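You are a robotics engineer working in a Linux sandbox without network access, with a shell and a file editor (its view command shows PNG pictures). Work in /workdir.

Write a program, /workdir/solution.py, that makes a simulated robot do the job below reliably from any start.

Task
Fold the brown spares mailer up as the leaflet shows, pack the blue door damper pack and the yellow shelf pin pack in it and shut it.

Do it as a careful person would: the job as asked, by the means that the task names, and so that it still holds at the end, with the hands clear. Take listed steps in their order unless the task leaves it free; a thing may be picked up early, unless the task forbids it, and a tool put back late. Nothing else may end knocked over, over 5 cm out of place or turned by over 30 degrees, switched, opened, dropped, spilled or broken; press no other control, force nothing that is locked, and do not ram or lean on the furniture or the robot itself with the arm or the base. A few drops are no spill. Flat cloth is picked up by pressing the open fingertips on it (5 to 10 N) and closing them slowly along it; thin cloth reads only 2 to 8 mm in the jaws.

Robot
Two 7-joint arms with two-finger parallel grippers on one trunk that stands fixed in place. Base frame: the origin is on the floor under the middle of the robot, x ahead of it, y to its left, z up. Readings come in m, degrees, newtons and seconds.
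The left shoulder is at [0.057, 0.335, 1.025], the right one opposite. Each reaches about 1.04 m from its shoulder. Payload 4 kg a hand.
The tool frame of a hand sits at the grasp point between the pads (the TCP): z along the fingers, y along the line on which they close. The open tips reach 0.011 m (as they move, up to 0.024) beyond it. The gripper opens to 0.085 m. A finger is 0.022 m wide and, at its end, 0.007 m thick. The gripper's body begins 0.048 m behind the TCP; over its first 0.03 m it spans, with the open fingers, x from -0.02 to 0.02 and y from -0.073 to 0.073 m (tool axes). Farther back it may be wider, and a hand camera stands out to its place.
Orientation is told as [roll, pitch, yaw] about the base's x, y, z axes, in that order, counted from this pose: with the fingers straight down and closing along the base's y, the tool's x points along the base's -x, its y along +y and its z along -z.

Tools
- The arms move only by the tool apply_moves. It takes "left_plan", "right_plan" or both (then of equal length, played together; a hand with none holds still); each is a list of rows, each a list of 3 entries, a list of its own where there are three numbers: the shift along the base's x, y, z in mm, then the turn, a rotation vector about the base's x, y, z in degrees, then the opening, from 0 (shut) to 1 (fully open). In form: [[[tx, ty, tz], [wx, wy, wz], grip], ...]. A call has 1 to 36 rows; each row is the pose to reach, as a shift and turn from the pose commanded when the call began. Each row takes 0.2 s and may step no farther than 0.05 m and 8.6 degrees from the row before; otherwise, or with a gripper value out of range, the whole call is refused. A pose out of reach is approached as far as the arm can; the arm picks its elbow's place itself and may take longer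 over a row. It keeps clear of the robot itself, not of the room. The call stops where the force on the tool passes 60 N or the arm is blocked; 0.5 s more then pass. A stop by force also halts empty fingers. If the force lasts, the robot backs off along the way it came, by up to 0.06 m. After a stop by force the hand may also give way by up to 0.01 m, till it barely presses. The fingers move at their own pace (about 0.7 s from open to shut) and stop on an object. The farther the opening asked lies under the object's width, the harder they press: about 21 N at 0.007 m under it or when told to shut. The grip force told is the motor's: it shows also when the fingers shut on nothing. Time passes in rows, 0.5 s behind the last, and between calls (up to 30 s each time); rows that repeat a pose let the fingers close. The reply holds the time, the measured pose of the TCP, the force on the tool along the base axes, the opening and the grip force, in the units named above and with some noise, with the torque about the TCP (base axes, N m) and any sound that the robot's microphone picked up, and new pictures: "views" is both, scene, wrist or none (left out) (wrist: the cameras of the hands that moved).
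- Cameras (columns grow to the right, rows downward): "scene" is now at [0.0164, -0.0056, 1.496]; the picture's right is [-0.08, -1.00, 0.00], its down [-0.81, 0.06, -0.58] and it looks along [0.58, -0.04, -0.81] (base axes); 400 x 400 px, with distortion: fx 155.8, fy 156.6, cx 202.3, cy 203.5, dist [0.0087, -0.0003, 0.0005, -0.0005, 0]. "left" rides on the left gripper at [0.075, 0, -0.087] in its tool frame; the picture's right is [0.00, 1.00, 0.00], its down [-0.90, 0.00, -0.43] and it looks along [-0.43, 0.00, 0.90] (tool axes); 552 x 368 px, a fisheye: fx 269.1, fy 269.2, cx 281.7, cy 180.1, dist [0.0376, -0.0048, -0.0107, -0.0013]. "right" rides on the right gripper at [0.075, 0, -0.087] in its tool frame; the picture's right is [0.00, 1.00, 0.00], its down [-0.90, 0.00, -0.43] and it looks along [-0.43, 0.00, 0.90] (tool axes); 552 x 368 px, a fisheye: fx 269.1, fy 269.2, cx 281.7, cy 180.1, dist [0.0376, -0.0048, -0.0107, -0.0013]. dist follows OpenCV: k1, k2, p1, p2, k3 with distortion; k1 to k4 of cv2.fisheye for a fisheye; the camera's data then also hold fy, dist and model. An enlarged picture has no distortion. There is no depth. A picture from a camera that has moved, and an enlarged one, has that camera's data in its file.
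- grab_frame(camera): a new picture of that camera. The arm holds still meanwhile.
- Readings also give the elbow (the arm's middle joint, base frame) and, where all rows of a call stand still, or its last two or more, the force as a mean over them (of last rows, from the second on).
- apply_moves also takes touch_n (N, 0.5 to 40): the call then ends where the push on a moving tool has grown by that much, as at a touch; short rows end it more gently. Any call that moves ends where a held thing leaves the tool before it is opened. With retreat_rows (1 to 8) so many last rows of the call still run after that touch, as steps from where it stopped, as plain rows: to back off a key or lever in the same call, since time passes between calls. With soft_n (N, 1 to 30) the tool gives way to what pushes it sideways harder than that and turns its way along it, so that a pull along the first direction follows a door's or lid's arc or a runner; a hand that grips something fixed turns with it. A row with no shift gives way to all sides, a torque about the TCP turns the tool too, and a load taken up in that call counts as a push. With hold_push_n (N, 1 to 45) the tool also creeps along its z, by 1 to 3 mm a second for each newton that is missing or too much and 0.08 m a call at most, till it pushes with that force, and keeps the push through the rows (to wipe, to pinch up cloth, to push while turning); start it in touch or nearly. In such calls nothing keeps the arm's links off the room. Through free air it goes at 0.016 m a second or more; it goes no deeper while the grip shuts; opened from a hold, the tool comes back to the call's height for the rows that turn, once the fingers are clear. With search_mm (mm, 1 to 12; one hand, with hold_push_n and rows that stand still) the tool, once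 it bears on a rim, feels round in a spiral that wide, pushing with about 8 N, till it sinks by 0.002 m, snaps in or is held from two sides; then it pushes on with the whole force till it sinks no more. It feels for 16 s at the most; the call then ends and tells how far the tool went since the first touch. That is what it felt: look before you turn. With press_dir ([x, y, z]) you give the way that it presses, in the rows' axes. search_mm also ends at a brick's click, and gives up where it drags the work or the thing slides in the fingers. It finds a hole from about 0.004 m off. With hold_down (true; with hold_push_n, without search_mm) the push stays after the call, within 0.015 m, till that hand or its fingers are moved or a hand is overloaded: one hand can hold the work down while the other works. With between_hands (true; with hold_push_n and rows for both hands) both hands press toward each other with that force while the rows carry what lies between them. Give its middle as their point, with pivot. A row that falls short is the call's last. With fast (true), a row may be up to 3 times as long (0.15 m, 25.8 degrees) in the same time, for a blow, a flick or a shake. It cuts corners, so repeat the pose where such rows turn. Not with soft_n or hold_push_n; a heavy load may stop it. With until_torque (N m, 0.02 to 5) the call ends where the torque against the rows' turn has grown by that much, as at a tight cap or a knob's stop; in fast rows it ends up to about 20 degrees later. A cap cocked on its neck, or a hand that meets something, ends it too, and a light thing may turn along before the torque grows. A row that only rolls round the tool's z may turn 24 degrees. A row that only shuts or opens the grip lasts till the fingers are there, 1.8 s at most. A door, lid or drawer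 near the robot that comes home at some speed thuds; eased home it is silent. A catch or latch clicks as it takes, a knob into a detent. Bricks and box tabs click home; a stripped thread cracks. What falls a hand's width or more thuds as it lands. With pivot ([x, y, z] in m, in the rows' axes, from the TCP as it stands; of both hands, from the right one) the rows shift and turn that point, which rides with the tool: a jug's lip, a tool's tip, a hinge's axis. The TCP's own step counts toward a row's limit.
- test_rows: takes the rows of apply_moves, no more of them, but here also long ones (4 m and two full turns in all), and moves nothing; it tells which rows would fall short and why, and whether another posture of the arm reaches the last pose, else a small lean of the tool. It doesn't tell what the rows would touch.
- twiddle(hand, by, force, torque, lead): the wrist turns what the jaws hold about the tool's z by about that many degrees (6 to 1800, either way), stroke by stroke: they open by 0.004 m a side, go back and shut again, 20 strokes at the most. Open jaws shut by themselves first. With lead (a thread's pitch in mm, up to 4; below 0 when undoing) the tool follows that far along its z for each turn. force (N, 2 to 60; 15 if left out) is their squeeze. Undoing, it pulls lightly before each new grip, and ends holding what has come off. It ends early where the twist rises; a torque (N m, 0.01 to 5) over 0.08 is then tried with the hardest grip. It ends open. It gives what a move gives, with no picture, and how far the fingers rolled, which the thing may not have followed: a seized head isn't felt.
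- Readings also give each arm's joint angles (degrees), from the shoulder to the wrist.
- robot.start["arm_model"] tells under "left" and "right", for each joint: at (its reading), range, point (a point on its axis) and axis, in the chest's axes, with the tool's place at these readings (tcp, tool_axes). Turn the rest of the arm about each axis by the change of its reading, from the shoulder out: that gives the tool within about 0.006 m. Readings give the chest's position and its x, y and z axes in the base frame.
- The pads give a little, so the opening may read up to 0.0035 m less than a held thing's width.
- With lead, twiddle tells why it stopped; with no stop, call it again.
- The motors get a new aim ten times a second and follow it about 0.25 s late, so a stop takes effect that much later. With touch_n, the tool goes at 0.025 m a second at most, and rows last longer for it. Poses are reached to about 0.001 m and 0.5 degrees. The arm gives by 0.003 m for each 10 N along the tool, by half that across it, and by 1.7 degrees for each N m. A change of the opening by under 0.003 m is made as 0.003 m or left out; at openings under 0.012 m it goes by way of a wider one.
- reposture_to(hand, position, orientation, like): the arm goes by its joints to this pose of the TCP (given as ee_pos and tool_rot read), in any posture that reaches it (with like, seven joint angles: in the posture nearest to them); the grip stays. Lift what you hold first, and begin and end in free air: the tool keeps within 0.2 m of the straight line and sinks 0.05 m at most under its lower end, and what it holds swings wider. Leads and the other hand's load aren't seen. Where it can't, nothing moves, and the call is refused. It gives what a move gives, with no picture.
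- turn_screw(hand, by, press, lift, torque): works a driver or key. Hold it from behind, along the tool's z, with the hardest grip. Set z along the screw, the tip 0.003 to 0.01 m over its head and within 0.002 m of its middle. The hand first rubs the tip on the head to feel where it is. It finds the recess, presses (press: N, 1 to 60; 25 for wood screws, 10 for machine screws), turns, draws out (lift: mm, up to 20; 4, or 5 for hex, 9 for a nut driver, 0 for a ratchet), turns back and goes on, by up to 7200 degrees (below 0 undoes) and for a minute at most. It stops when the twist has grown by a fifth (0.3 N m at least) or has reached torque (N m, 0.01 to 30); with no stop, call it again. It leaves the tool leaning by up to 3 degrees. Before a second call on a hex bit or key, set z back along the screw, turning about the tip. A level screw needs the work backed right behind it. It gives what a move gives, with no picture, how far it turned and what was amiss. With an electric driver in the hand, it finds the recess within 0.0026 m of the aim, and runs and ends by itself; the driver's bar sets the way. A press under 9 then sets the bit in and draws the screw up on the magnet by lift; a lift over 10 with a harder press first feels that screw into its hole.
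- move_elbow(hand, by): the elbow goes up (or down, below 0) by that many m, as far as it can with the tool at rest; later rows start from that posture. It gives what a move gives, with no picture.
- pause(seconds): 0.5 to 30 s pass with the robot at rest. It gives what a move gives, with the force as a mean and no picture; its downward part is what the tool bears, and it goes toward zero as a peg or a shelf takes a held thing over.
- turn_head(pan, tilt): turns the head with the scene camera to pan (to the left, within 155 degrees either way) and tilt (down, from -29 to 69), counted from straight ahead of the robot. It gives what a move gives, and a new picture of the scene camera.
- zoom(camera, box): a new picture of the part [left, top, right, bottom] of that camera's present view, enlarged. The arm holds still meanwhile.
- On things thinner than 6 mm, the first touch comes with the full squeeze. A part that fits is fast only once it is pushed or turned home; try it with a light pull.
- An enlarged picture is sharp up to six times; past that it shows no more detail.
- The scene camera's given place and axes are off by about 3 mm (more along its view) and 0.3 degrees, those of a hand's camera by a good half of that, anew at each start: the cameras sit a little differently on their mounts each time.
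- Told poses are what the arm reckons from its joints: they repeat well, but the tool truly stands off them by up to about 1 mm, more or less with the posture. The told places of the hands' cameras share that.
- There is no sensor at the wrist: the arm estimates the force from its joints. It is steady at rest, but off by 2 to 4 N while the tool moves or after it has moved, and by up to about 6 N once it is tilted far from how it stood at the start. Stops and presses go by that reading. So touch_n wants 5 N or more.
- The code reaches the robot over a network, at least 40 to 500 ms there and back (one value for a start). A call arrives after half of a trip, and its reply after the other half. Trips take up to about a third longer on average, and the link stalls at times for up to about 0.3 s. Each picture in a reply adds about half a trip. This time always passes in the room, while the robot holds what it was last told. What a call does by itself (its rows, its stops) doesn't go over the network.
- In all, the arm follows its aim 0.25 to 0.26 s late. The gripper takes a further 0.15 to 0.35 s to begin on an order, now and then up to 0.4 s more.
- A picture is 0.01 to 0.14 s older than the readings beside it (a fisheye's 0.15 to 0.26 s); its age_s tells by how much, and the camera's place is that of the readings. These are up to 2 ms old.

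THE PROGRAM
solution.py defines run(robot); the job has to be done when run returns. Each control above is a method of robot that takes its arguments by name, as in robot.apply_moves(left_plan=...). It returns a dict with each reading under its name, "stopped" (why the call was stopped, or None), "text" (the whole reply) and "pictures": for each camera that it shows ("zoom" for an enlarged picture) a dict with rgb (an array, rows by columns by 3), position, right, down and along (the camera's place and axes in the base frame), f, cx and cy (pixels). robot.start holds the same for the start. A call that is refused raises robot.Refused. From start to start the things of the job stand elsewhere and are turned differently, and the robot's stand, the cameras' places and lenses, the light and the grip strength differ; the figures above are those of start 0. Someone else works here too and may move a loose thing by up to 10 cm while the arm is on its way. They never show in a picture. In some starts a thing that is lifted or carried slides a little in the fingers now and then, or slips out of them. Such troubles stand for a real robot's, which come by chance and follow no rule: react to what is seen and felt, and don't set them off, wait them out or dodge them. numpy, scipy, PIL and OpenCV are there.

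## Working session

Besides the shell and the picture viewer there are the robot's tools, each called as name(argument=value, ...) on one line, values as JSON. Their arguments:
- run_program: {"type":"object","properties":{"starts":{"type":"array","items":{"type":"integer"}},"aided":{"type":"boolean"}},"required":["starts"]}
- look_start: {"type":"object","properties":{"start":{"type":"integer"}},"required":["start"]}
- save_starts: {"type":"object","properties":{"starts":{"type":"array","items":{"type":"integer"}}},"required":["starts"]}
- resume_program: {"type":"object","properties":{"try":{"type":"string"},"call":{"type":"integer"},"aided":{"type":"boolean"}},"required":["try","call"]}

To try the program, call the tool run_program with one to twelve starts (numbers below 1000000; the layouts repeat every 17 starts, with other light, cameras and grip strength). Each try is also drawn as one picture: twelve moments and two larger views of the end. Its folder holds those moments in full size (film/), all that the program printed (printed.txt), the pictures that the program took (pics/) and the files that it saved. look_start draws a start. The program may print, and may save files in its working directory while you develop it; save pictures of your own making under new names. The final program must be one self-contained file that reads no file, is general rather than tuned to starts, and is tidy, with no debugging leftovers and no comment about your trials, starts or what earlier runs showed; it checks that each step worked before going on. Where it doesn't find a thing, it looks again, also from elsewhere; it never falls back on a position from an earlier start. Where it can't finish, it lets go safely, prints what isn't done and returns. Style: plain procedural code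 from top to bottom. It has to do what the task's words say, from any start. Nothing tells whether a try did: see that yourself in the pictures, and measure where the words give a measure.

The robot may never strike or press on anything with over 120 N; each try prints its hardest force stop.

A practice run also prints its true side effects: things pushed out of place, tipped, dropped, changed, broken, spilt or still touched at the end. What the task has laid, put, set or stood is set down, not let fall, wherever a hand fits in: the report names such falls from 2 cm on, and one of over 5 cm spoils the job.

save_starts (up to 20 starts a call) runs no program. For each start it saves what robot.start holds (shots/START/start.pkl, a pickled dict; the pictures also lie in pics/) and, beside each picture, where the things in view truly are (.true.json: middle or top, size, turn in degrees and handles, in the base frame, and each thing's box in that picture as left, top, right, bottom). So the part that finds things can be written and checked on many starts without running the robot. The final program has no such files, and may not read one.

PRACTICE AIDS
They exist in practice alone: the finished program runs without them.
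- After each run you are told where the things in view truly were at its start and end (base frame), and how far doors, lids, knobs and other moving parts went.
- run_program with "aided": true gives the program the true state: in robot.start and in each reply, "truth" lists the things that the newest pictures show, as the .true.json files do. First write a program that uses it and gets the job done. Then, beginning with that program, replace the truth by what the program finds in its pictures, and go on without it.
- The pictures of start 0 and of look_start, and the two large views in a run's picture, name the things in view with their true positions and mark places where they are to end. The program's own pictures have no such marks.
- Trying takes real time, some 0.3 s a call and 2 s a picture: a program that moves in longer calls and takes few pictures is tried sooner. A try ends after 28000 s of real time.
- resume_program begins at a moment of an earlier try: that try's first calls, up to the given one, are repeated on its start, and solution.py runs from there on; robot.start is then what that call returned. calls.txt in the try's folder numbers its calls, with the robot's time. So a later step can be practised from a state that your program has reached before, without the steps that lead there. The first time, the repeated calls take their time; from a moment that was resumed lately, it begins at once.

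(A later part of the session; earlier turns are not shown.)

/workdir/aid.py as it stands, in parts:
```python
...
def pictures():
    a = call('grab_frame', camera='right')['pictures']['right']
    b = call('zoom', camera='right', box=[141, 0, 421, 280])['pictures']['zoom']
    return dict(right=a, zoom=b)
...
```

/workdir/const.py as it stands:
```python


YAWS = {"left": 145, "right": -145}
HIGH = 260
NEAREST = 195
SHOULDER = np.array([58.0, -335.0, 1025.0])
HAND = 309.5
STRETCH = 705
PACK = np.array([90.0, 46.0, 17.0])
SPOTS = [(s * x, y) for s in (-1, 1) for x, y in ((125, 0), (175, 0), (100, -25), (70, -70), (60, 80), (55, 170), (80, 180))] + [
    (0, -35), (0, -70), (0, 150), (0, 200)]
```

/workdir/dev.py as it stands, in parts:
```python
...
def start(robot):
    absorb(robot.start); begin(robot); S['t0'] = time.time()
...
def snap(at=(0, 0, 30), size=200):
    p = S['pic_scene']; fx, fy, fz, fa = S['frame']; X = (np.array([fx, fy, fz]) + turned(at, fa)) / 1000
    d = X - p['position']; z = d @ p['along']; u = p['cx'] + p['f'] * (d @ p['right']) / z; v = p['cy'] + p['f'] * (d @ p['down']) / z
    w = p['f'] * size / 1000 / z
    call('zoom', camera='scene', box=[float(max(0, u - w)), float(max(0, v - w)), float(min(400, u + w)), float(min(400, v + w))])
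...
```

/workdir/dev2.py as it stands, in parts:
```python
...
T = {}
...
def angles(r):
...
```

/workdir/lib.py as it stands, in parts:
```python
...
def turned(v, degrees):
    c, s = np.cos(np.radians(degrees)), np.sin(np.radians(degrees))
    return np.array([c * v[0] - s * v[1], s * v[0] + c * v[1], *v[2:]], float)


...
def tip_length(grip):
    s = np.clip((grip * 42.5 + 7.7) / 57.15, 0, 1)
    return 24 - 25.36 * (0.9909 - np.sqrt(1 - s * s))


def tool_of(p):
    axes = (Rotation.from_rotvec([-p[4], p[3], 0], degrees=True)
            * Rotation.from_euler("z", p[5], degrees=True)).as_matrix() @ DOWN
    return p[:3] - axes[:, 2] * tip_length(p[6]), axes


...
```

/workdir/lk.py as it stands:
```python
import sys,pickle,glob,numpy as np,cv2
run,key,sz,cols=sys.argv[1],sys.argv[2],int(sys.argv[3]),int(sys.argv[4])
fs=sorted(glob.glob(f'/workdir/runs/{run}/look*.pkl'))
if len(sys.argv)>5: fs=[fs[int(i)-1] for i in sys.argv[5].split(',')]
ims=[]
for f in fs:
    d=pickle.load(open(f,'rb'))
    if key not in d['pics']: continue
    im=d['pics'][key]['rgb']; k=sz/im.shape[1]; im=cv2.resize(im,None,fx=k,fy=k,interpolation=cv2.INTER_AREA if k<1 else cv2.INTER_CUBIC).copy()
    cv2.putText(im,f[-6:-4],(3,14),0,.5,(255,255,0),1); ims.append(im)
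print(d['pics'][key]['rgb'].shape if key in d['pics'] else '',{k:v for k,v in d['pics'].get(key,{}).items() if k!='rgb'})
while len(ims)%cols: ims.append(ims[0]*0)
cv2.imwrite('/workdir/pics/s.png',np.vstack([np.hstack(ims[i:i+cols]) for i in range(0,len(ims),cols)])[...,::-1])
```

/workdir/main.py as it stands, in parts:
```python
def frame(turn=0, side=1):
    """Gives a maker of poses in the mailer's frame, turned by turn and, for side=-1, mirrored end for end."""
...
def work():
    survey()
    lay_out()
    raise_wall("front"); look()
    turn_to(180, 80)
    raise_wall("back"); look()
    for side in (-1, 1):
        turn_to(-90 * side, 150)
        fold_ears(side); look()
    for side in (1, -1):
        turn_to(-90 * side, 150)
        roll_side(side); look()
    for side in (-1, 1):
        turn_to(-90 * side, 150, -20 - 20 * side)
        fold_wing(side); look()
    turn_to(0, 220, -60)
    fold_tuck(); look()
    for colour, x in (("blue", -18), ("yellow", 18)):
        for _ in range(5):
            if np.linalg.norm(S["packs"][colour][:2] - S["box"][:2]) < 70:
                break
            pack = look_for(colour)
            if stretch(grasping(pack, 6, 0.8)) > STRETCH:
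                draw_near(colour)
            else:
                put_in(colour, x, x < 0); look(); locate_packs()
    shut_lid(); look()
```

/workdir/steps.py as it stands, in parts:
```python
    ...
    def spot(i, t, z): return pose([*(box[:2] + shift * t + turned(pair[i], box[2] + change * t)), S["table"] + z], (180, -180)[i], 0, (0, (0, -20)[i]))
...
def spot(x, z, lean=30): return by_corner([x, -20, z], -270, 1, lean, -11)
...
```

View /workdir/pics/s.png

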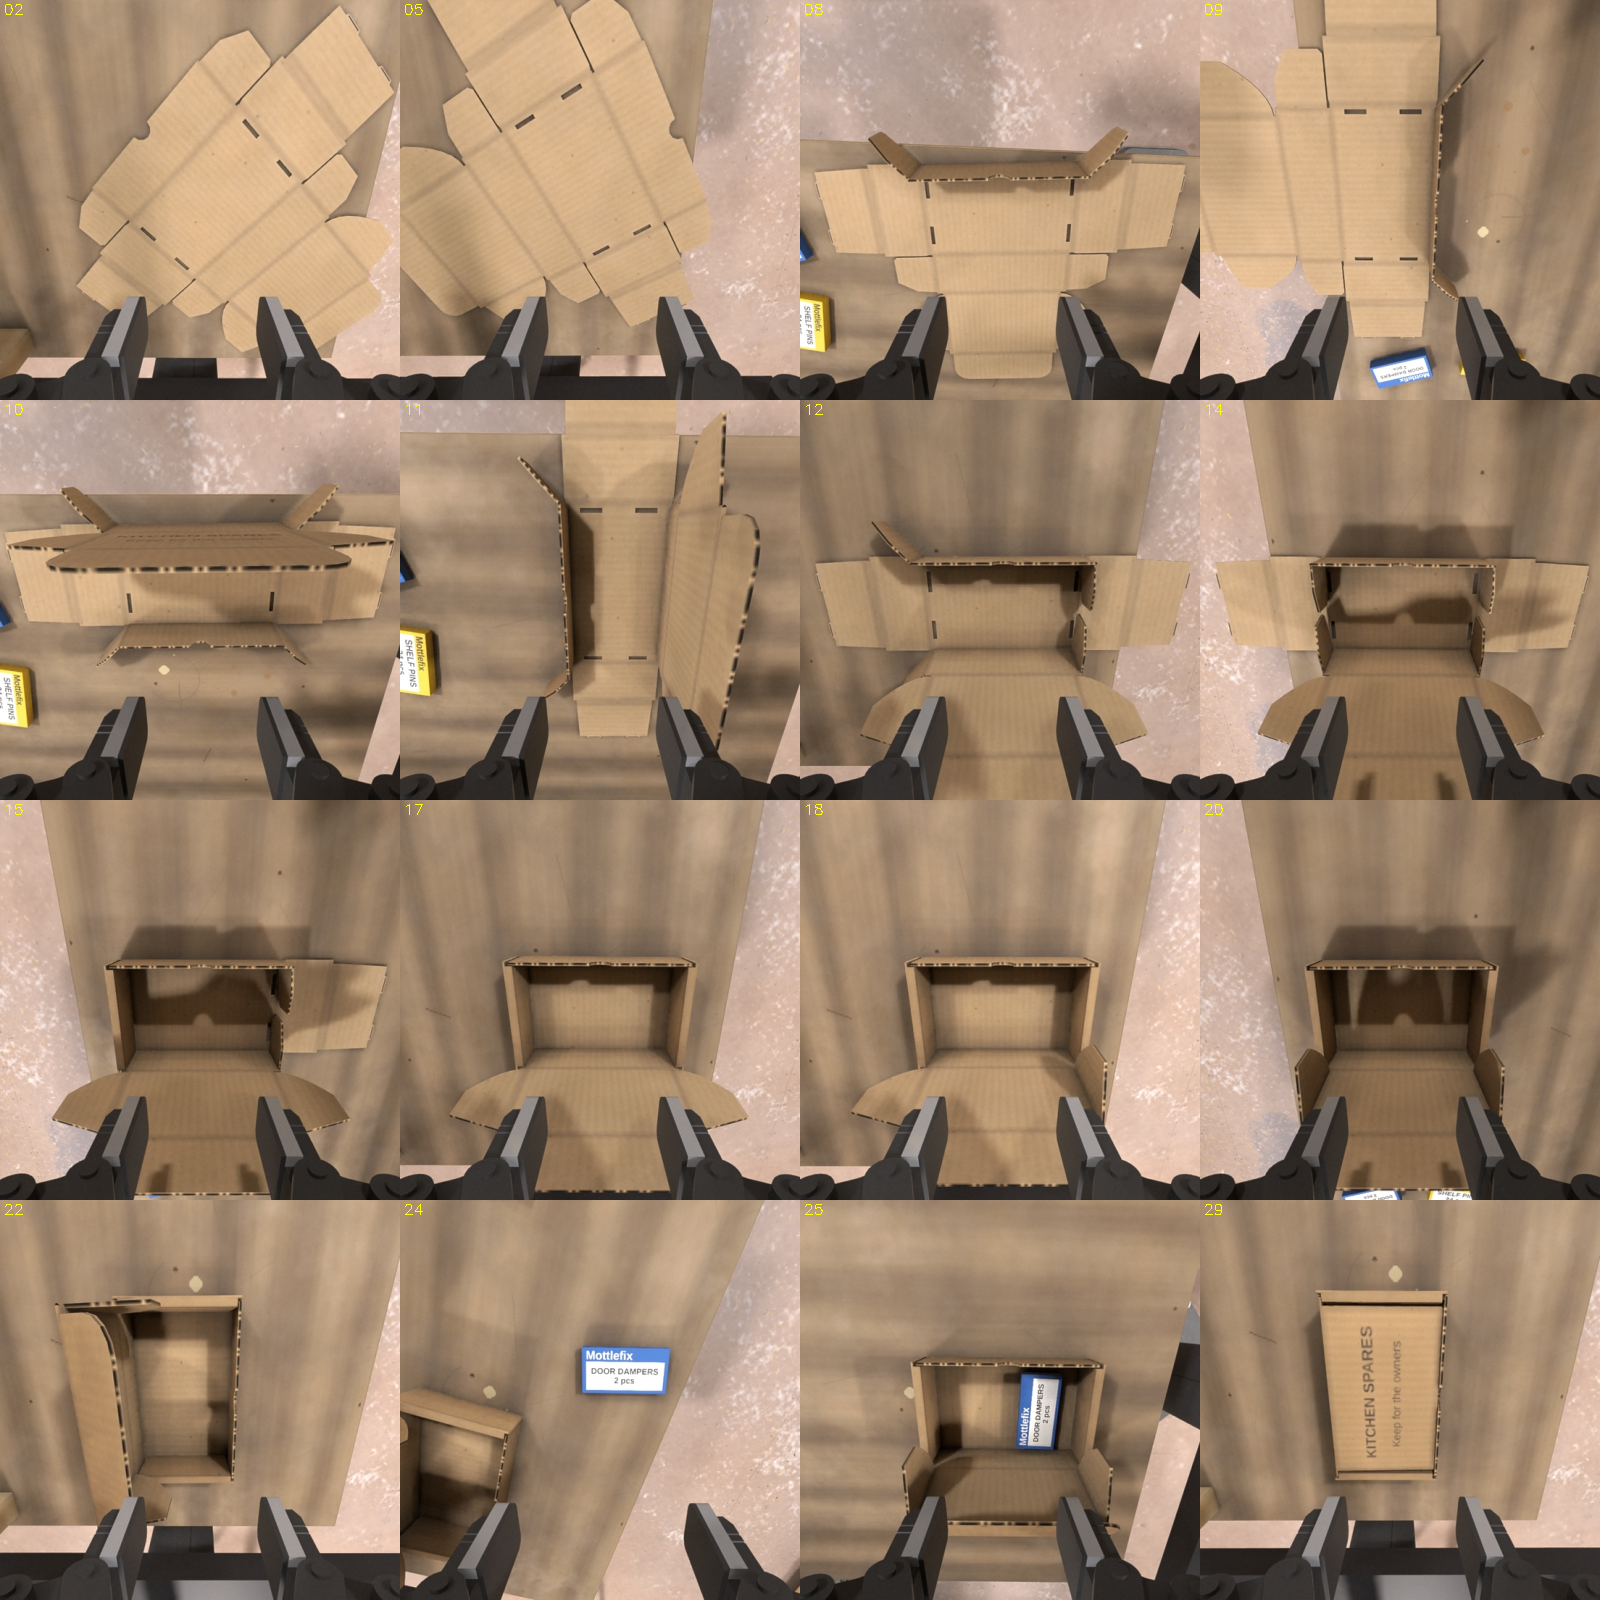

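```bash
cd /workdir
python3 - <<'E'
import pickle
for s in (0,3,7,12):
    st=pickle.load(open(f'/workdir/shots/{s}/start.pkl','rb'))
    print(s,{c:(p['rgb'].shape,p['f'],p['cx'],p['cy']) for c,p in st['pictures'].items()},st['head pan, tilt'], st['left_ee_pos'],st['right_ee_pos'])
d=pickle.load(open('/workdir/runs/031_start22/look12.pkl','rb')); print(d['state'].keys(),d['state']['bends'],d['state']['aim']); print(list(d['truth']))
E
cat > model.py <<'E'


def mirrored(points):
    return points + [(-x, y) for x, y in reversed(points)]


def blank():
    """Each panel: its parent, a point on its crease, the way it lies from that crease, and its outline in the flat blank."""
    panels = {
        "floor": (None, None, None, mirrored([(93.2, -56.4), (93.2, 56.4)])),
        "front": ("floor", (0, -56.4), (0, -1), mirrored([(90, -56.4), (90, -115.5), (11, -115.5), (8, -107.7), (0.1, -104.5)])),
        "back": ("floor", (0, 56.4), (0, 1), mirrored([(90, 56.4), (90, 115.6)])),
        "lid": ("back", (0, 115.6), (0, 1), mirrored([(82.3, 115.6), (82.3, 225.1)])),
        "tuck": ("lid", (0, 225.1), (0, 1), mirrored([(77.2, 225.1), (77.2, 256), (75.5, 264.4), (70.8, 271.6), (63.6, 276.3), (55.2, 278)])),
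    }
    for s in (1, -1):
        def sided(points):
            return [(s * x, y) for x, y in points]
        for wall, t in (("front", -1), ("back", 1)):
            panels[wall + " ear", s] = (wall, (s * 90, 0), (s, 0), sided([(90, t * 59.7), (142.2, t * 59.7), (142.2, t * 97.5), (118, t * 113), (90, t * 113)]))
        panels["outer", s] = ("floor", (s * 93.2, 0), (s, 0), sided([(93.2, -57.8), (152.3, -57.8), (152.3, 57.8), (93.2, 57.8)]))
        panels["top", s] = (("outer", s), (s * 152.3, 0), (s, 0), sided([(152.3, -53.7), (159.1, -53.7), (159.1, 53.7), (152.3, 53.7)]))
        panels["inner", s] = (("top", s), (s * 159.1, 0), (s, 0), sided([(159.1, -53.7), (215.5, -50.8), (215.5, 50.8), (159.1, 53.7)]))
        panels["wing", s] = ("lid", (s * 82.3, 0), (s, 0), sided([(82.3, 119), (101, 130), (118, 146), (131.6, 165), (131.6, 201), (82.3, 219)]))
    return panels


PANELS = blank()
SLOTS = [[(s * 84.3, t * 17.8), (s * 89, t * 17.8), (s * 89, t * 41.5), (s * 84.3, t * 41.5)] for s in (1, -1) for t in (1, -1)]


def folded(bends):
    """Where each panel of the flat blank comes to lie, as a turn and a shift, with the creases bent by these angles."""
    places = {}
    for name, (parent, point, way, _) in PANELS.items():
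        if parent is None:
            places[name] = np.eye(3), np.zeros(3)
            continue
        turn = cv2.Rodrigues(np.array([way[1], -way[0], 0]) * np.radians(bends.get(name, 0)))[0]
        point = np.array([*point, 1.5])
        above, shift = places[parent]
        places[name] = above @ turn, above @ (point - turn @ point) + shift
    return places


def shape(bends):
    """The corners of each panel's middle plane in the mailer's frame."""
    return {name: np.array([(x, y, 1.5) for x, y in PANELS[name][3]]) @ turn.T + shift for name, (turn, shift) in folded(bends).items()}
E
cat > vision.py <<'E'


def rim_points(outlines, faces):
    """Points every few mm along these outlines, on these faces of the card, each with the step to the next."""
    rows = []
    for corners in map(np.array, outlines):
        for a, b in zip(corners, np.roll(corners, -1, 0)):
            count = max(round(np.linalg.norm(b - a) / 5), 1)
            rows += [[(*(a + (b - a) * (i + 0.5) / count), z), (*((b - a) / count), 0)] for i in range(count) for z in faces]
    return np.array(rows)


RIMS = {name: rim_points([panel[3]], (0, 3)) for name, panel in PANELS.items()}
RIMS["floor"] = np.vstack([RIMS["floor"], rim_points(SLOTS, (3,))])
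AREAS = {name: cv2.fillPoly(np.zeros((600, 600), np.uint8), [np.int32((np.array(panel[3]) + 300) * 8)], 1, shift=3) for name, panel in PANELS.items()}


def as_view(shot, offset=np.zeros(3)):
    axes = np.array([shot["right"], shot["down"], shot["along"]])
    return dict(rgb=shot["rgb"], axes=axes, place=np.array(shot["position"]) * 1000 + offset @ axes, f=shot["f"],
                centre=np.array([shot["cx"], shot["cy"]]), clear=np.ones(shot["rgb"].shape[:2], np.uint8), edges={})


def project(view, points):
    local = (points - view["place"]) @ view["axes"].T
    return local[..., :2] / np.maximum(local[..., 2:], 1) * view["f"] + view["centre"]


def hide_fingers(view, p, gap):
    place, axes = tool_of(p)
    for s in (1, -1):
        finger = [(x, s * (gap / 2 + y), tip_length(gap / 85) - back) for x in (-13, 13) for y in (-2, 15) for back in (-2, 40)]
        links = [(x, s * y, z) for x in (-20, 20) for y in (gap / 2, gap / 2 + 36) for z in (-18, -50)]
        for part in (finger, links):
            cv2.fillConvexPoly(view["clear"], cv2.convexHull(np.int32(project(view, place + np.array(part) @ axes.T))), 0)


def edge_maps(view, scale):
    """For twelve directions, how far an edge stands out from its surroundings at each pixel of the picture, so much shrunk."""
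    if scale not in view["edges"]:
        def shrunk(image):
            return cv2.resize(np.float32(image), None, fx=1 / scale, fy=1 / scale, interpolation=cv2.INTER_AREA)

        colours = np.log(shrunk(view["rgb"]) + 12) @ np.float32([[0.33, 2], [0.34, 0], [0.33, -2]])
        x, y = np.meshgrid(np.arange(-6, 7), np.arange(-6, 7))
        maps = []
        for a in np.radians(np.arange(0, 180, 15)):
            along, across = x * np.cos(a) + y * np.sin(a), y * np.cos(a) - x * np.sin(a)
            kernel = across * np.exp(-across ** 2 / 1.6 - along ** 2 / 12)
            maps.append(np.linalg.norm(cv2.filter2D(colours, -1, kernel / np.abs(kernel).sum()), axis=2))
        around = cv2.GaussianBlur(np.mean(maps, axis=0), (0, 0), 3)
        maps = np.clip((maps - around) / (around + 0.012), -0.5, 2) * (shrunk(view["clear"]) > 0.99)
        maps[:, [0, -1]] = maps[:, :, [0, -1]] = 0
        view["edges"][scale] = maps
    return view["edges"][scale]


def visible_rims(view, spot, bends):
    """The rim points and steps of the mailer that the camera can see, in the base's axes, from the middle of its floor."""
    turn = cv2.Rodrigues(np.radians([0, 0, spot[3]]))[0]
    eye = (view["place"] - spot[:3]) @ turn
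    places = folded(bends)
    rims = np.vstack([RIMS[name] @ axes.T + [shift, (0, 0, 0)] for name, (axes, shift) in places.items()])
    seen = np.ones(len(rims), bool)
    for name, (axes, shift) in places.items():
        points, source = (rims[:, 0] - shift) @ axes - [0, 0, 1.5], (eye - shift) @ axes - [0, 0, 1.5]
        behind = np.flatnonzero(points[:, 2] * source[2] < -0.01)
        share = points[behind, 2:] / (points[behind, 2:] - source[2])
        u, v = np.clip(points[behind, :2] * (1 - share) + source[:2] * share + 300.5, 0, 599).astype(int).T
        seen[behind[AREAS[name][v, u] > 0]] = False
    return rims[seen] @ turn.T


def support(view, scale, rims, middles):
    """How well the picture bears out these rims, laid at each of these middles, and how much of them there is to see."""
    maps = edge_maps(view, scale)
    middle = np.mean(middles, axis=0)
    steps = project(view, middle + rims[:, 0] + rims[:, 1]) - project(view, middle + rims[:, 0])
    lengths = np.minimum(np.linalg.norm(steps, axis=1) * np.linalg.norm(middle - view["place"]) / view["f"], 5)
    direction = np.round(np.degrees(np.arctan2(steps[:, 1], steps[:, 0])) / 15).astype(int) % 12
    x, y, z = (np.add.outer(a, b) for a, b in zip(np.float32(view["axes"] @ (middles - view["place"]).T), np.float32(view["axes"] @ rims[:, 0].T)))
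    rows, columns = maps.shape[1:]
    u = np.clip((x / z * view["f"] + view["centre"][0] + 0.5) / scale - 0.5, 0, columns - 1)
    v = np.clip((y / z * view["f"] + view["centre"][1] + 0.5) / scale - 0.5, 0, rows - 1) + direction * rows
    return cv2.remap(maps.reshape(-1, columns), np.float32(u), np.float32(v), cv2.INTER_LINEAR) @ lengths
E
cat > vt.py <<'E'
import sys,pickle,glob,time
exec(''.join(open('/workdir/'+f).read() for f in ('lib.py','const.py','model.py','vision.py')))
np.set_printoptions(precision=1, suppress=True, linewidth=200)
NAMES={'front wall':'front','back wall':'back','lid':'lid','tuck flap':'tuck'}
for w,s in (('left',-1),('right',1)):
    NAMES.update({f'{w} front ear':('front ear',s),f'{w} back ear':('back ear',s),f'{w} outer wall':('outer',s),f'{w} wall top':('top',s),f'{w} inner wall':('inner',s),f'{w} lid wing':('wing',s)})
def load(f):
    d=pickle.load(open(f,'rb')); T=d['truth']; m=T['brown spares mailer']
    d['spot']=np.array([m['centre'][0]*1000,m['centre'][1]*1000,730,m['yaw']]); d['true']={NAMES[n]:t['now'] for n,t in T.items() if n in NAMES}
    if 'zoom' in d['pics']:
        d['view']=as_view(d['pics']['zoom']); hide_fingers(d['view'],d['state']['aim']['right'],d['reply']['right_gripper_width']*1000)
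    return d
def draw(view,spot,bends,k=1,crop=None):
    im=cv2.resize(view['rgb']//(2-view['clear'][...,None]),None,fx=k,fy=k,interpolation=cv2.INTER_CUBIC)
    for u,v in (project(view,spot[:3]+visible_rims(view,spot,bends)[:,0])+.5)*k-.5:
        if 0<=u<im.shape[1]-1 and 0<=v<im.shape[0]-1: im[int(v+.5):int(v+.5)+(k>1)+1,int(u+.5):int(u+.5)+(k>1)+1]=(0,0,255)
    return im
def save(ims,cols):
    ims=list(ims)
    while len(ims)%cols: ims.append(ims[0]*0)
    cv2.imwrite('/workdir/pics/s.png',np.vstack([np.hstack(ims[i:i+cols]) for i in range(0,len(ims),cols)])[...,::-1])
E
python3 - <<'E'
exec(open('/workdir/vt.py').read())
ims=[]
for n in (5,12):
    d=load(f'/workdir/runs/031_start22/look{n:02d}.pkl'); v=d['view']
    ims.append(draw(v,d['spot'],d['true'],1.5)); t=time.time()
    e=edge_maps(v,1).max(0); print(time.time()-t); ims.append(cv2.resize(np.uint8(np.clip(e*127,0,255))[...,None].repeat(3,2),None,fx=1.5,fy=1.5))
    t=time.time(); r=visible_rims(v,d['spot'],d['true']); print(time.time()-t,len(r))
save(ims,2)
E
```

```text
0 {'scene': ((400, 400, 3), 155.8, 202.3, 203.5), 'right': ((368, 552, 3), 269.1, 281.7, 180.1), 'left': ((368, 552, 3), 269.1, 281.7, 180.1)} [-4.4, 54.6] [0.3331, 0.5465, 1.0725] [0.5245, -0.3444, 1.015]
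3 {'scene': ((400, 400, 3), 158.0, 202.3, 203.5), 'right': ((368, 552, 3), 269.1, 281.7, 180.1), 'left': ((368, 552, 3), 269.1, 281.7, 180.1)} [-7.3, 53.4] [0.4431, 0.12, 1.0644] [0.5432, -0.261, 0.9794]
7 {'scene': ((400, 400, 3), 194.3, 202.3, 203.5), 'right': ((368, 552, 3), 269.1, 281.7, 180.1), 'left': ((368, 552, 3), 269.1, 281.7, 180.1)} [18.7, 55.4] [0.4981, 0.3442, 1.0666] [0.5209, -0.1542, 0.9698]
12 {'scene': ((400, 400, 3), 165.3, 202.3, 203.5), 'right': ((368, 552, 3), 269.1, 281.7, 180.1), 'left': ((368, 552, 3), 269.1, 281.7, 180.1)} [13.7, 48.5] [0.5099, 0.186, 1.0055] [0.4982, -0.217, 0.9687]
dict_keys(['box', 'bends', 'edge', 'table', 'ahead', 'packs', 'aim']) {'front': 90, ('front ear', 1): -45, ('front ear', -1): 90, 'back': 85, ('back ear', 1): -45, ('back ear', -1): 90} {'left': array([ 4.10375953e+02,  1.12962189e+02,  9.30660256e+02, -2.00174329e-01,
        9.96503757e-02,  2.70100175e+02,  4.00000000e-01]), 'right': array([ 5.41464826e+02, -9.55996930e+01,  9.89345855e+02,  9.99961923e-02,
       -8.72653550e-04, -1.80500000e+02,  5.50000000e-01])}
['brown spares mailer', 'blue door damper pack', 'inside', 'yellow shelf pin pack', 'mailer leaflet', 'left back ear', 'right front ear', 'left lid wing', 'back wall', 'lid', 'left outer wall', 'left wall top', 'right wall top', 'left inner wall', 'right outer wall', 'right inner wall', 'right back ear', 'front wall', 'right lid wing', 'left front ear', 'tuck flap']
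0.6218204498291016
0.005346775054931641 1204
0.5827326774597168
0.004809141159057617 1276
```

View /workdir/pics/s.png

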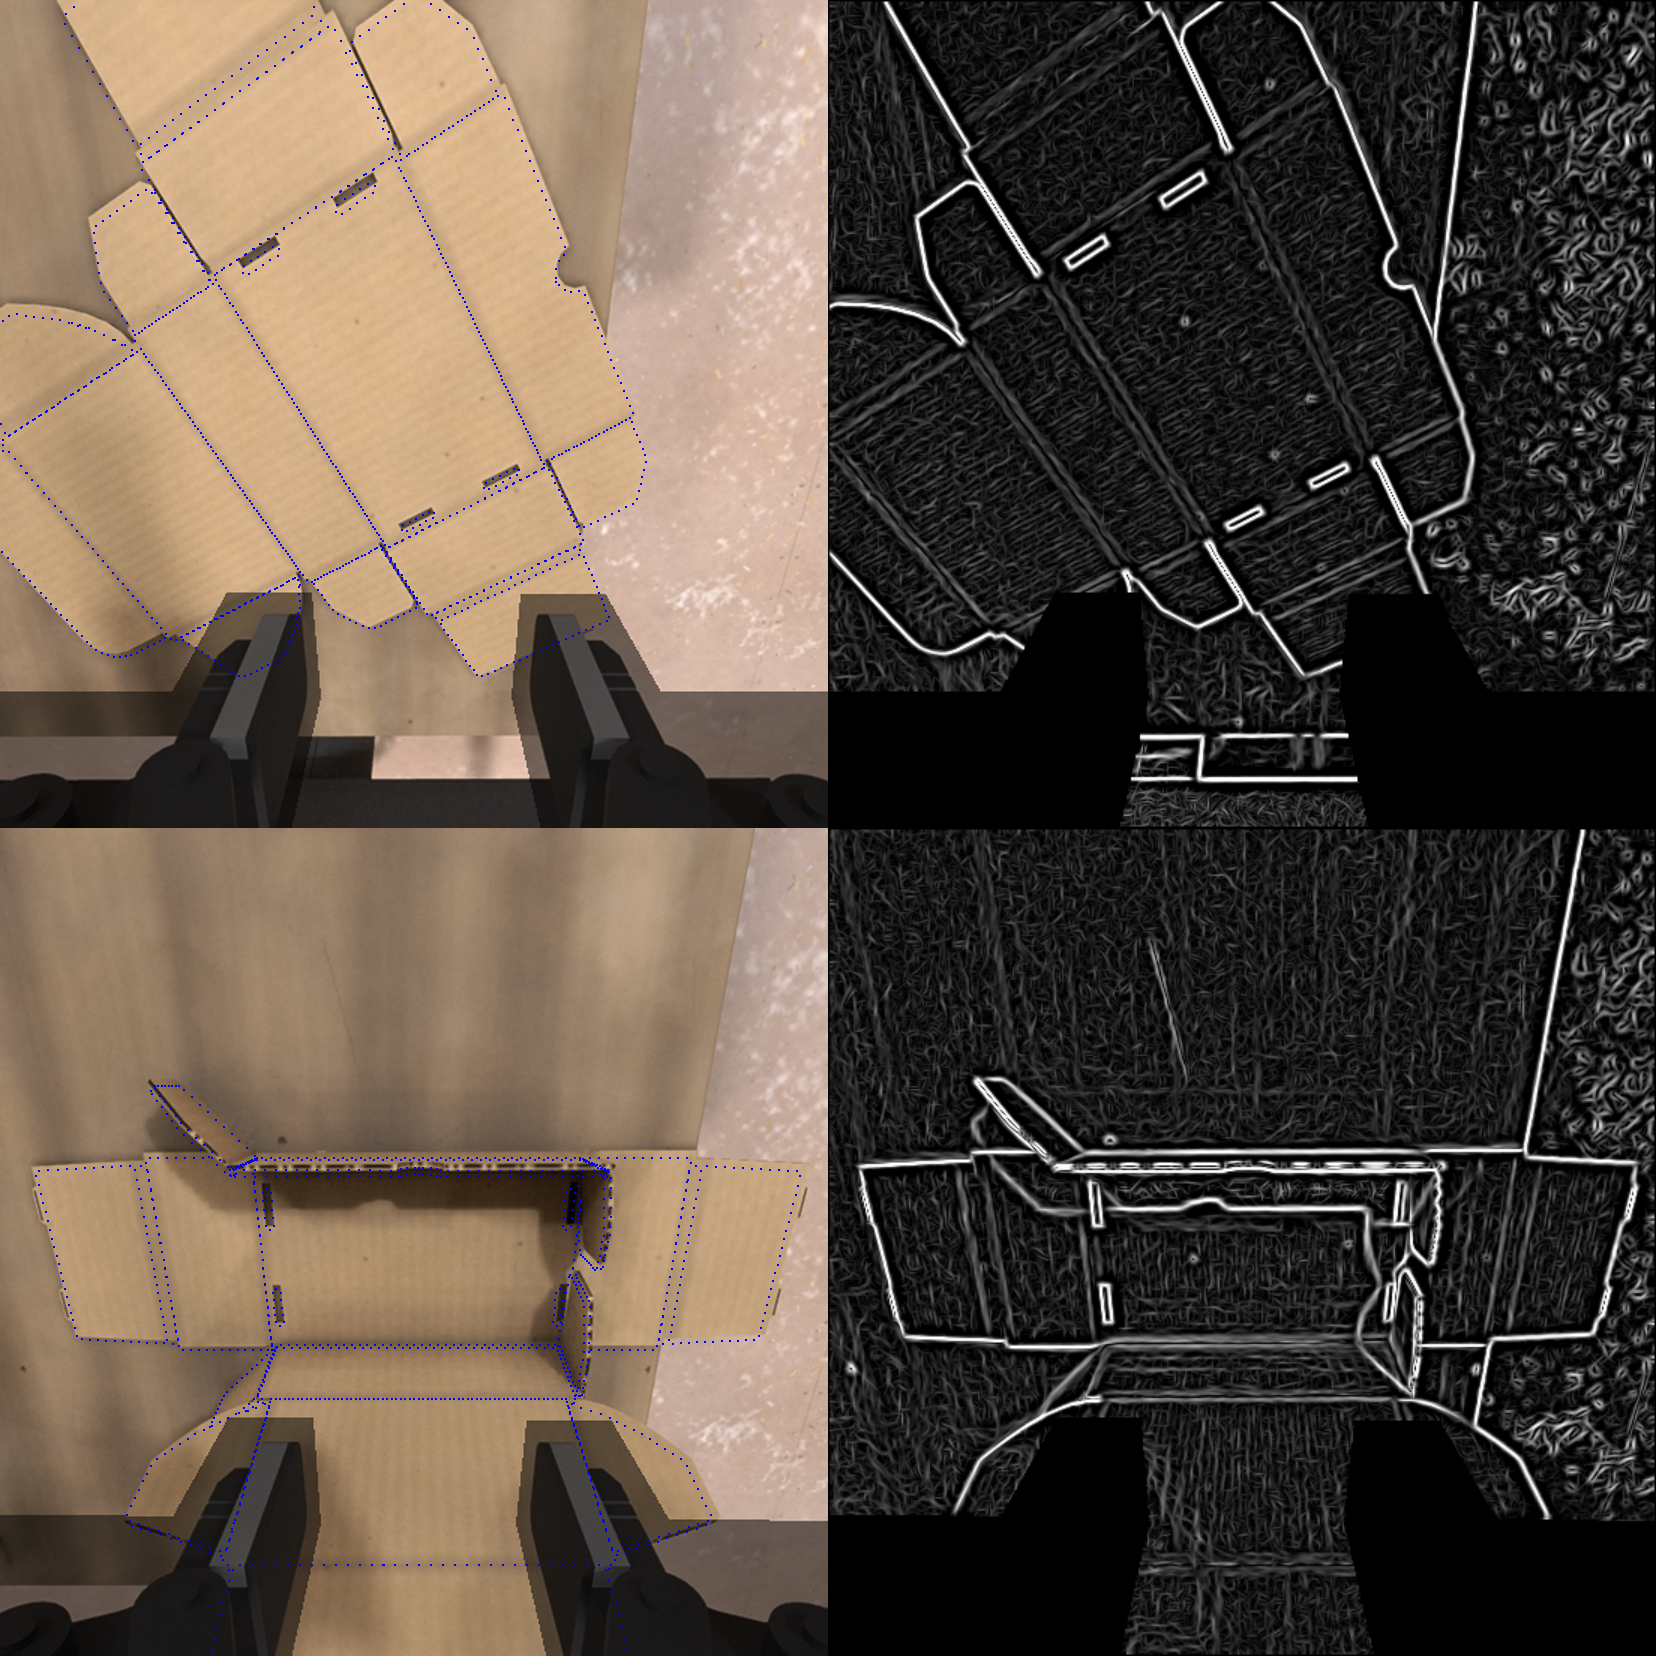

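```bash
cd /workdir && python3 - <<'E'
s=open('vision.py').read()
a=s.index('def hide_fingers'); b=s.index('def edge_maps')
s=s[:a]+'''def hide_fingers(view, p, gap):
    place, axes = tool_of(p)
    tip = tip_length(gap / 85)
    for s in (1, -1):
        for part in (((-1, -1), (8, -1), (15, 10), (15, 50), (-1, 50)), ((0, 36), (18, 36), (50, 64), (50, 75), (-gap / 2, 75), (-gap / 2, 62))):
            corners = np.array([(x, s * (gap / 2 + y), tip - back) for x in (-12, 12) for y, back in part])
            cv2.fillConvexPoly(view["clear"], cv2.convexHull(np.int32(project(view, place + corners @ axes.T))), 0)


'''+s[b:]
s+='''

def best_spots(view, scale, spot, bends, span, step, turns, heights=(0,)):
    """Tries the mailer on a grid round spot (x, y, bench height, yaw); gives each turn's best support and place, best first."""
    ticks = np.arange(-span, span + 0.01, step)
    shifts = np.stack(np.meshgrid(ticks, ticks, heights), axis=-1).reshape(-1, 3)
    found = []
    for turn in turns:
        stride = 3 if len(shifts) > 500 else 1
        scores = stride * support(view, scale, visible_rims(view, spot + [0, 0, 0, turn], bends)[::stride], spot[:3] + shifts)
        found.append((scores.max(), spot + [*shifts[scores.argmax()], turn]))
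    return sorted(found, key=lambda f: -f[0])


def settled(view, spot, bends, scales, rising=False):
    """The best support and place near spot, found on ever finer pictures."""
    for scale in scales:
        step = 0.5 * scale * np.linalg.norm(spot[:3] - view["place"]) / view["f"]
        rise = np.arange(-2, 3) * 1.5 * step if rising else (0,)
        score, spot = best_spots(view, scale, spot, bends, 4 * step, step, np.arange(-3, 4) * 0.5 * step, rise)[0]
    return score, spot


def best_bend(view, scale, spot, bends, names, angles):
    """The angle of these creases that the picture bears out best; of equals, the nearest to the one expected."""
    def merit(angle):
        rims = visible_rims(view, spot, {**bends, **dict.fromkeys(names, angle)})
        return support(view, scale, rims, spot[None, :3])[0] - 0.2 * abs(angle - bends.get(names[0], 0))
    return dict.fromkeys(names, float(max(angles, key=merit)))


def fitted(view, spot, bends, doubtful):
    """Place and bends of the mailer in a picture: it may have been shifted, and the doubtful creases may stand anyhow."""
    bends = dict(bends)
    starts = [spot] + [s for _, s in best_spots(view, 4, spot, bends, 130, 5, range(-45, 46, 3))[:4]]
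    spot = max((settled(view, s, bends, (3, 2)) for s in starts), key=lambda f: f[0])[1]
    for names, low, high in doubtful:
        bends.update(best_bend(view, 2, spot, bends, names, np.arange(low, high + 1, 2)))
    for scale in (2, 1, 1):
        for name in bends:
            bends.update(best_bend(view, scale, spot, bends, [name], bends[name] + scale * np.arange(-4, 5)))
        score, spot = settled(view, spot, bends, (scale,))
    return score, spot, bends
'''
open('vision.py','w').write(s)
E
cat > /tmp/t.py <<'E'
exec(open('/workdir/vt.py').read())
for s in (17,22,23,24):
  for f in sorted(glob.glob(f'/workdir/runs/031_start{s}/look*.pkl'))[1:6]:
    d=load(f)
    if d['state']['bends']: continue
    t=time.time(); sc,sp=settled(d['view'],d['spot'],{},(3,2,1,1,1),True); e=sp-d['spot']
    print(s,f[-6:-4],round(sc),e,'tool',turned(e,-d['state']['aim']['right'][5])[:2],round(d['state']['aim']['right'][5]),round(time.time()-t,1))
    if s==22: 
        g=np.stack(np.meshgrid(np.arange(-230,230,.33),np.arange(290,-130,-.33)),-1); P=np.dstack([g@np.array([[np.cos(np.radians(sp[3])),np.sin(np.radians(sp[3]))],[-np.sin(np.radians(sp[3])),np.cos(np.radians(sp[3]))]])+sp[:2],np.full(g.shape[:2],sp[2]+3)])
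        uv=np.float32(project(d['view'],P)); im=cv2.remap(d['view']['rgb'],uv[...,0],uv[...,1],cv2.INTER_CUBIC)
        for p in PANELS.values(): cv2.polylines(im,[np.int32(np.round((np.array(p[3])*[1,-1]+[230,290])/.33))],True,(0,0,255),1)
        cv2.imwrite(f'/workdir/pics/o{f[-6:-4]}.png',im[...,::-1])
E
python3 /tmp/t.py
```

```text
17 02 3393 [ 2.8 -2.3  2.1 -0.2] tool [-2.8  2.3] -180 2.3
17 03 2861 [-0.  -5.9  0.7  0. ] tool [-0.   5.9] -180 1.8
17 04 2925 [ 2.3 -1.8  0.7 -0.2] tool [-2.3  1.8] -180 1.9
17 05 2780 [-1.8 -2.7 -2.7  0.5] tool [1.8 2.7] -180 1.3
22 02 3234 [ 2.3 -0.5  2.8 -0. ] tool [-2.3  0.5] -180 1.4
22 03 2984 [ 4.1 -3.2 -0.7  0. ] tool [-4.1  3.2] -180 1.3
22 04 3338 [ 2.8 -0.4  3.4 -0.5] tool [-2.8  0.5] -180 1.4
22 05 2426 [-0.  -2.3  0.  -0.5] tool [-0.   2.3] -180 1.4
22 06 2697 [-1.4 -0.9  0.   0.2] tool [1.4 0.9] -180 1.4
23 02 3269 [ 0.5  0.9 -0.7  0.7] tool [-0.5 -0.9] -180 1.4
23 03 3120 [-0.4  0.5 -0.7  0.5] tool [ 0.4 -0.5] -180 1.2
23 04 2960 [-0.5  0.5 -1.4  0.5] tool [ 0.5 -0.5] -180 1.4
23 05 2933 [-5.   0.5 -3.4 -0.2] tool [ 5.  -0.5] -180 1.4
24 02 3315 [ 1.8 -1.4  3.4 -0.2] tool [-1.8  1.4] -180 1.4
24 03 2573 [-1.8 -3.2  2.  -0.4] tool [1.8 3.2] -180 1.4
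24 04 2861 [-2.3 -1.4 -2.   0. ] tool [2.3 1.4] -180 1.2
```

View /workdir/pics/o04.png

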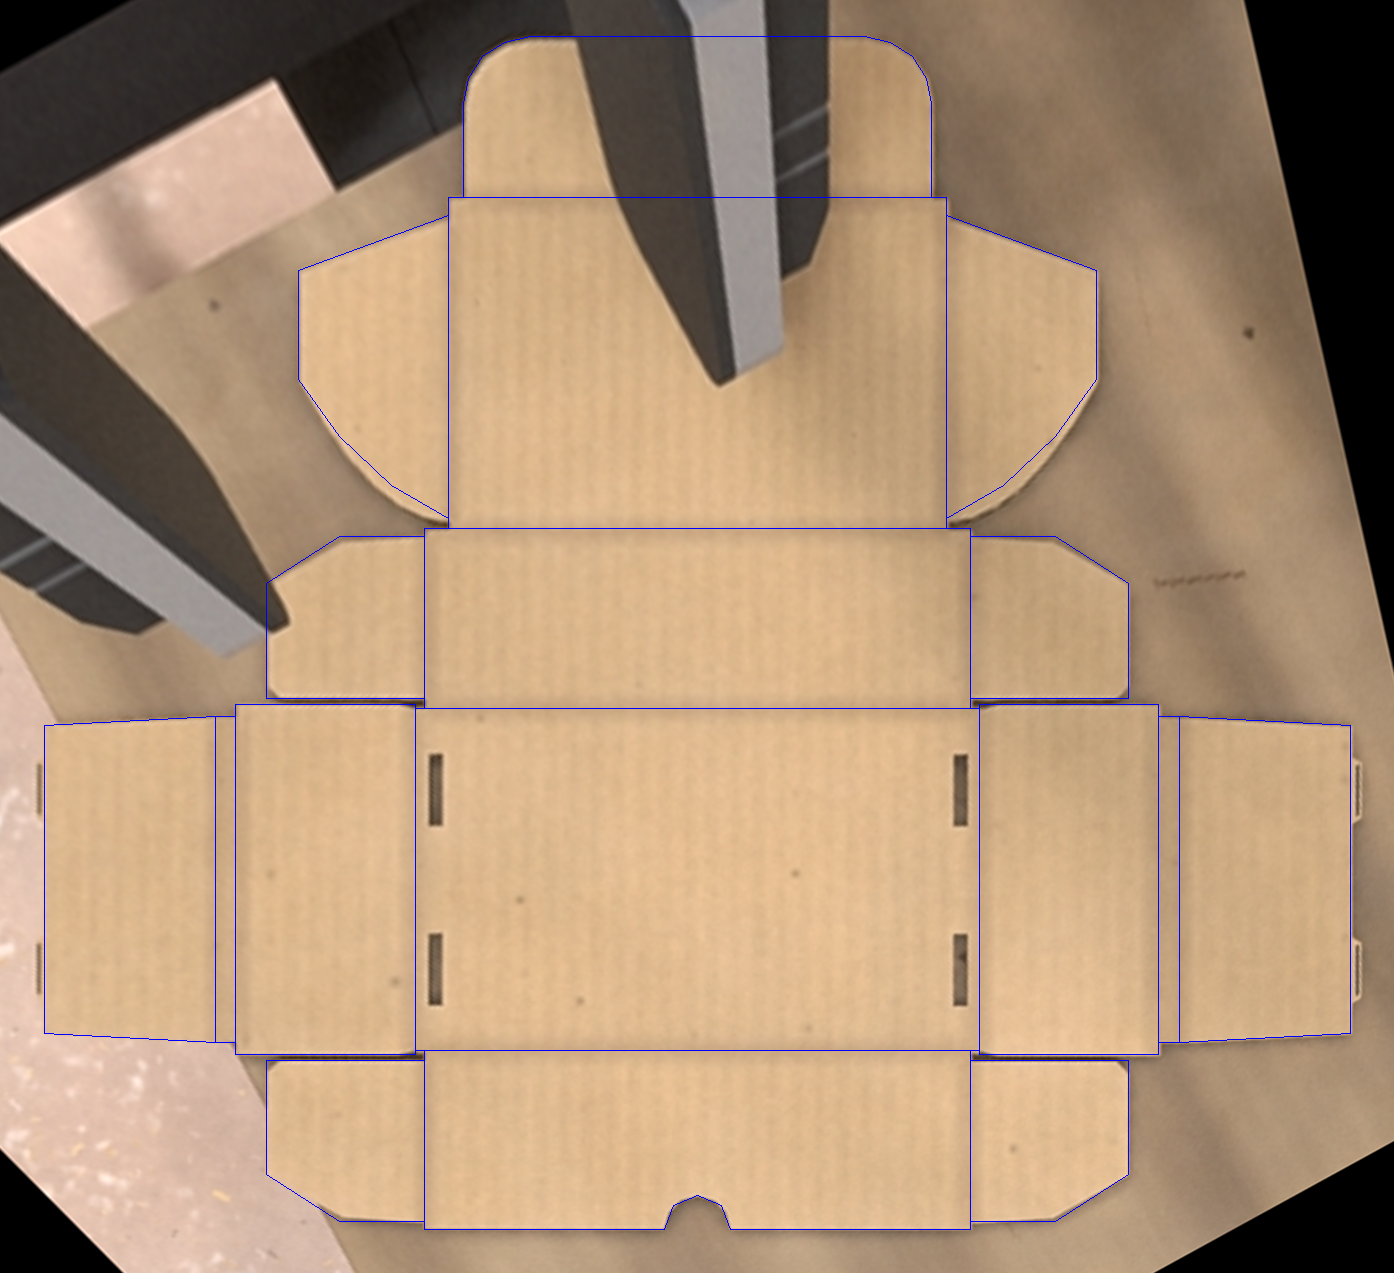

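```bash
cd /workdir && python3 - <<'E'
m=open('model.py').read()
m=m.replace("[(82.3, 119), (101, 130), (118, 146), (131.6, 165), (131.6, 201), (82.3, 219)]","[(82.3, 117), (95, 121), (106.5, 129), (119.5, 144.8), (131.6, 164), (131.6, 201), (82.3, 219)]")
open('model.py','w').write(m)
s=open('vision.py').read()
a=s.index('RIMS = '); b=s.index('def as_view')
s=s[:a]+'''def on_creases(name):
    """For each crease of this panel, which of its rim points lie on it."""
    points = RIMS[name][:, 0, :2]
    marks = {}
    for other, (parent, point, way, _) in PANELS.items():
        if parent is not None and name in (other, parent):
            u, v = np.int32(points + np.multiply(way, 2) + 300.5).T
            marks[other] = (np.abs((points - point) @ way) < 0.1) & (AREAS[other][v, u] > 0)
    return marks


AREAS = {name: cv2.fillPoly(np.zeros((600, 600), np.uint8), [np.int32((np.array(panel[3]) + 300) * 8)], 1, shift=3)
         for name, panel in PANELS.items()}
RIMS = {name: rim_points([panel[3]], (0, 3)) for name, panel in PANELS.items()}
RIMS["floor"] = np.vstack([RIMS["floor"], rim_points(SLOTS, (3,))])
CREASES = {name: on_creases(name) for name in PANELS}


'''+s[b:]
s=s.replace('''    rims = np.vstack([RIMS[name] @ axes.T + [shift, (0, 0, 0)] for name, (axes, shift) in places.items()])
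''','''    rims = []
    for name, (axes, shift) in places.items():
        share = np.ones(len(RIMS[name]))
        for crease, marks in CREASES[name].items():
            share[marks] = np.clip(abs(bends.get(crease, 0)) / 80 - 0.3, 0, 0.5)
        rims.append(np.dstack([RIMS[name][:, 0] @ axes.T + shift, RIMS[name][:, 1] @ axes.T * share[:, None]]).transpose(0, 2, 1)[share > 0])
    rims = np.vstack(rims)
''')
s=s.replace('''    lengths = np.minimum(np.linalg.norm(steps, axis=1) * np.linalg.norm(middle - view["place"]) / view["f"], 5)
''','''    lengths = np.minimum(np.linalg.norm(steps, axis=1) * np.linalg.norm(middle - view["place"]) / view["f"], np.linalg.norm(rims[:, 1], axis=1))
''')
s=s.replace('''    found = []
    for turn in turns:''','''    shifts[:, :2] += shifts[:, 2:] * (view["place"] - spot[:3])[:2] / (view["place"][2] - spot[2])
    found = []
    for turn in turns:''')
s=s.replace('''        score, spot = best_spots(view, scale, spot, bends, 4 * step, step, np.arange(-3, 4) * 0.5 * step, rise)[0]
''','''        for _ in range(5):
            before = spot
            score, spot = best_spots(view, scale, spot, bends, 4 * step, step, np.arange(-2, 3) * 0.4 * step, rise)[0]
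            if np.allclose(before, spot):
                break
''')
open('vision.py','w').write(s)
E
sed -i 's/(3,2,1,1,1)/(3,2,1)/' /tmp/t.py; python3 /tmp/t.py
```

```text
17 02 3611 [ 2.7 -2.3  1.4 -0.2] tool [-2.7  2.3] -180 1.1
17 03 3523 [ 2.  -2.4  1.4  0. ] tool [-2.   2.4] -180 1.0
17 04 3139 [ 2.5 -1.4  1.4 -0.2] tool [-2.5  1.4] -180 0.9
17 05 3115 [ 2.2 -1.9  2.1  0.4] tool [-2.2  1.9] -180 0.9
22 02 3537 [ 2.5 -0.4  2.8  0. ] tool [-2.5  0.4] -180 0.9
22 03 3516 [3.5 0.5 3.4 0. ] tool [-3.5 -0.5] -180 0.8
22 04 3640 [ 3.1 -0.4  3.4 -0.5] tool [-3.1  0.4] -180 0.7
22 05 2956 [ 3.3 -0.1  3.4 -0.4] tool [-3.3  0.1] -180 0.7
22 06 3087 [3.  0.2 3.4 0.4] tool [-3.  -0.2] -180 0.7
23 02 3355 [ 0.3  0.9 -0.7  0.5] tool [-0.4 -0.9] -180 0.7
23 03 3151 [-0.5  0.5 -0.7  0.5] tool [ 0.5 -0.5] -180 0.7
23 04 3080 [-0.3  0.5 -1.4  0.4] tool [ 0.3 -0.5] -180 0.8
23 05 3121 [-0.1  0.9 -0.7 -0.2] tool [ 0.1 -0.9] -180 0.8
24 02 3588 [ 2.1 -1.   2.8 -0.2] tool [-2.1  1. ] -180 0.8
24 03 3044 [ 2.  -0.9  2.  -0.5] tool [-2.   0.9] -180 0.9
24 04 3129 [ 1.7 -0.5  2.   0.2] tool [-1.7  0.5] -180 1.0
```

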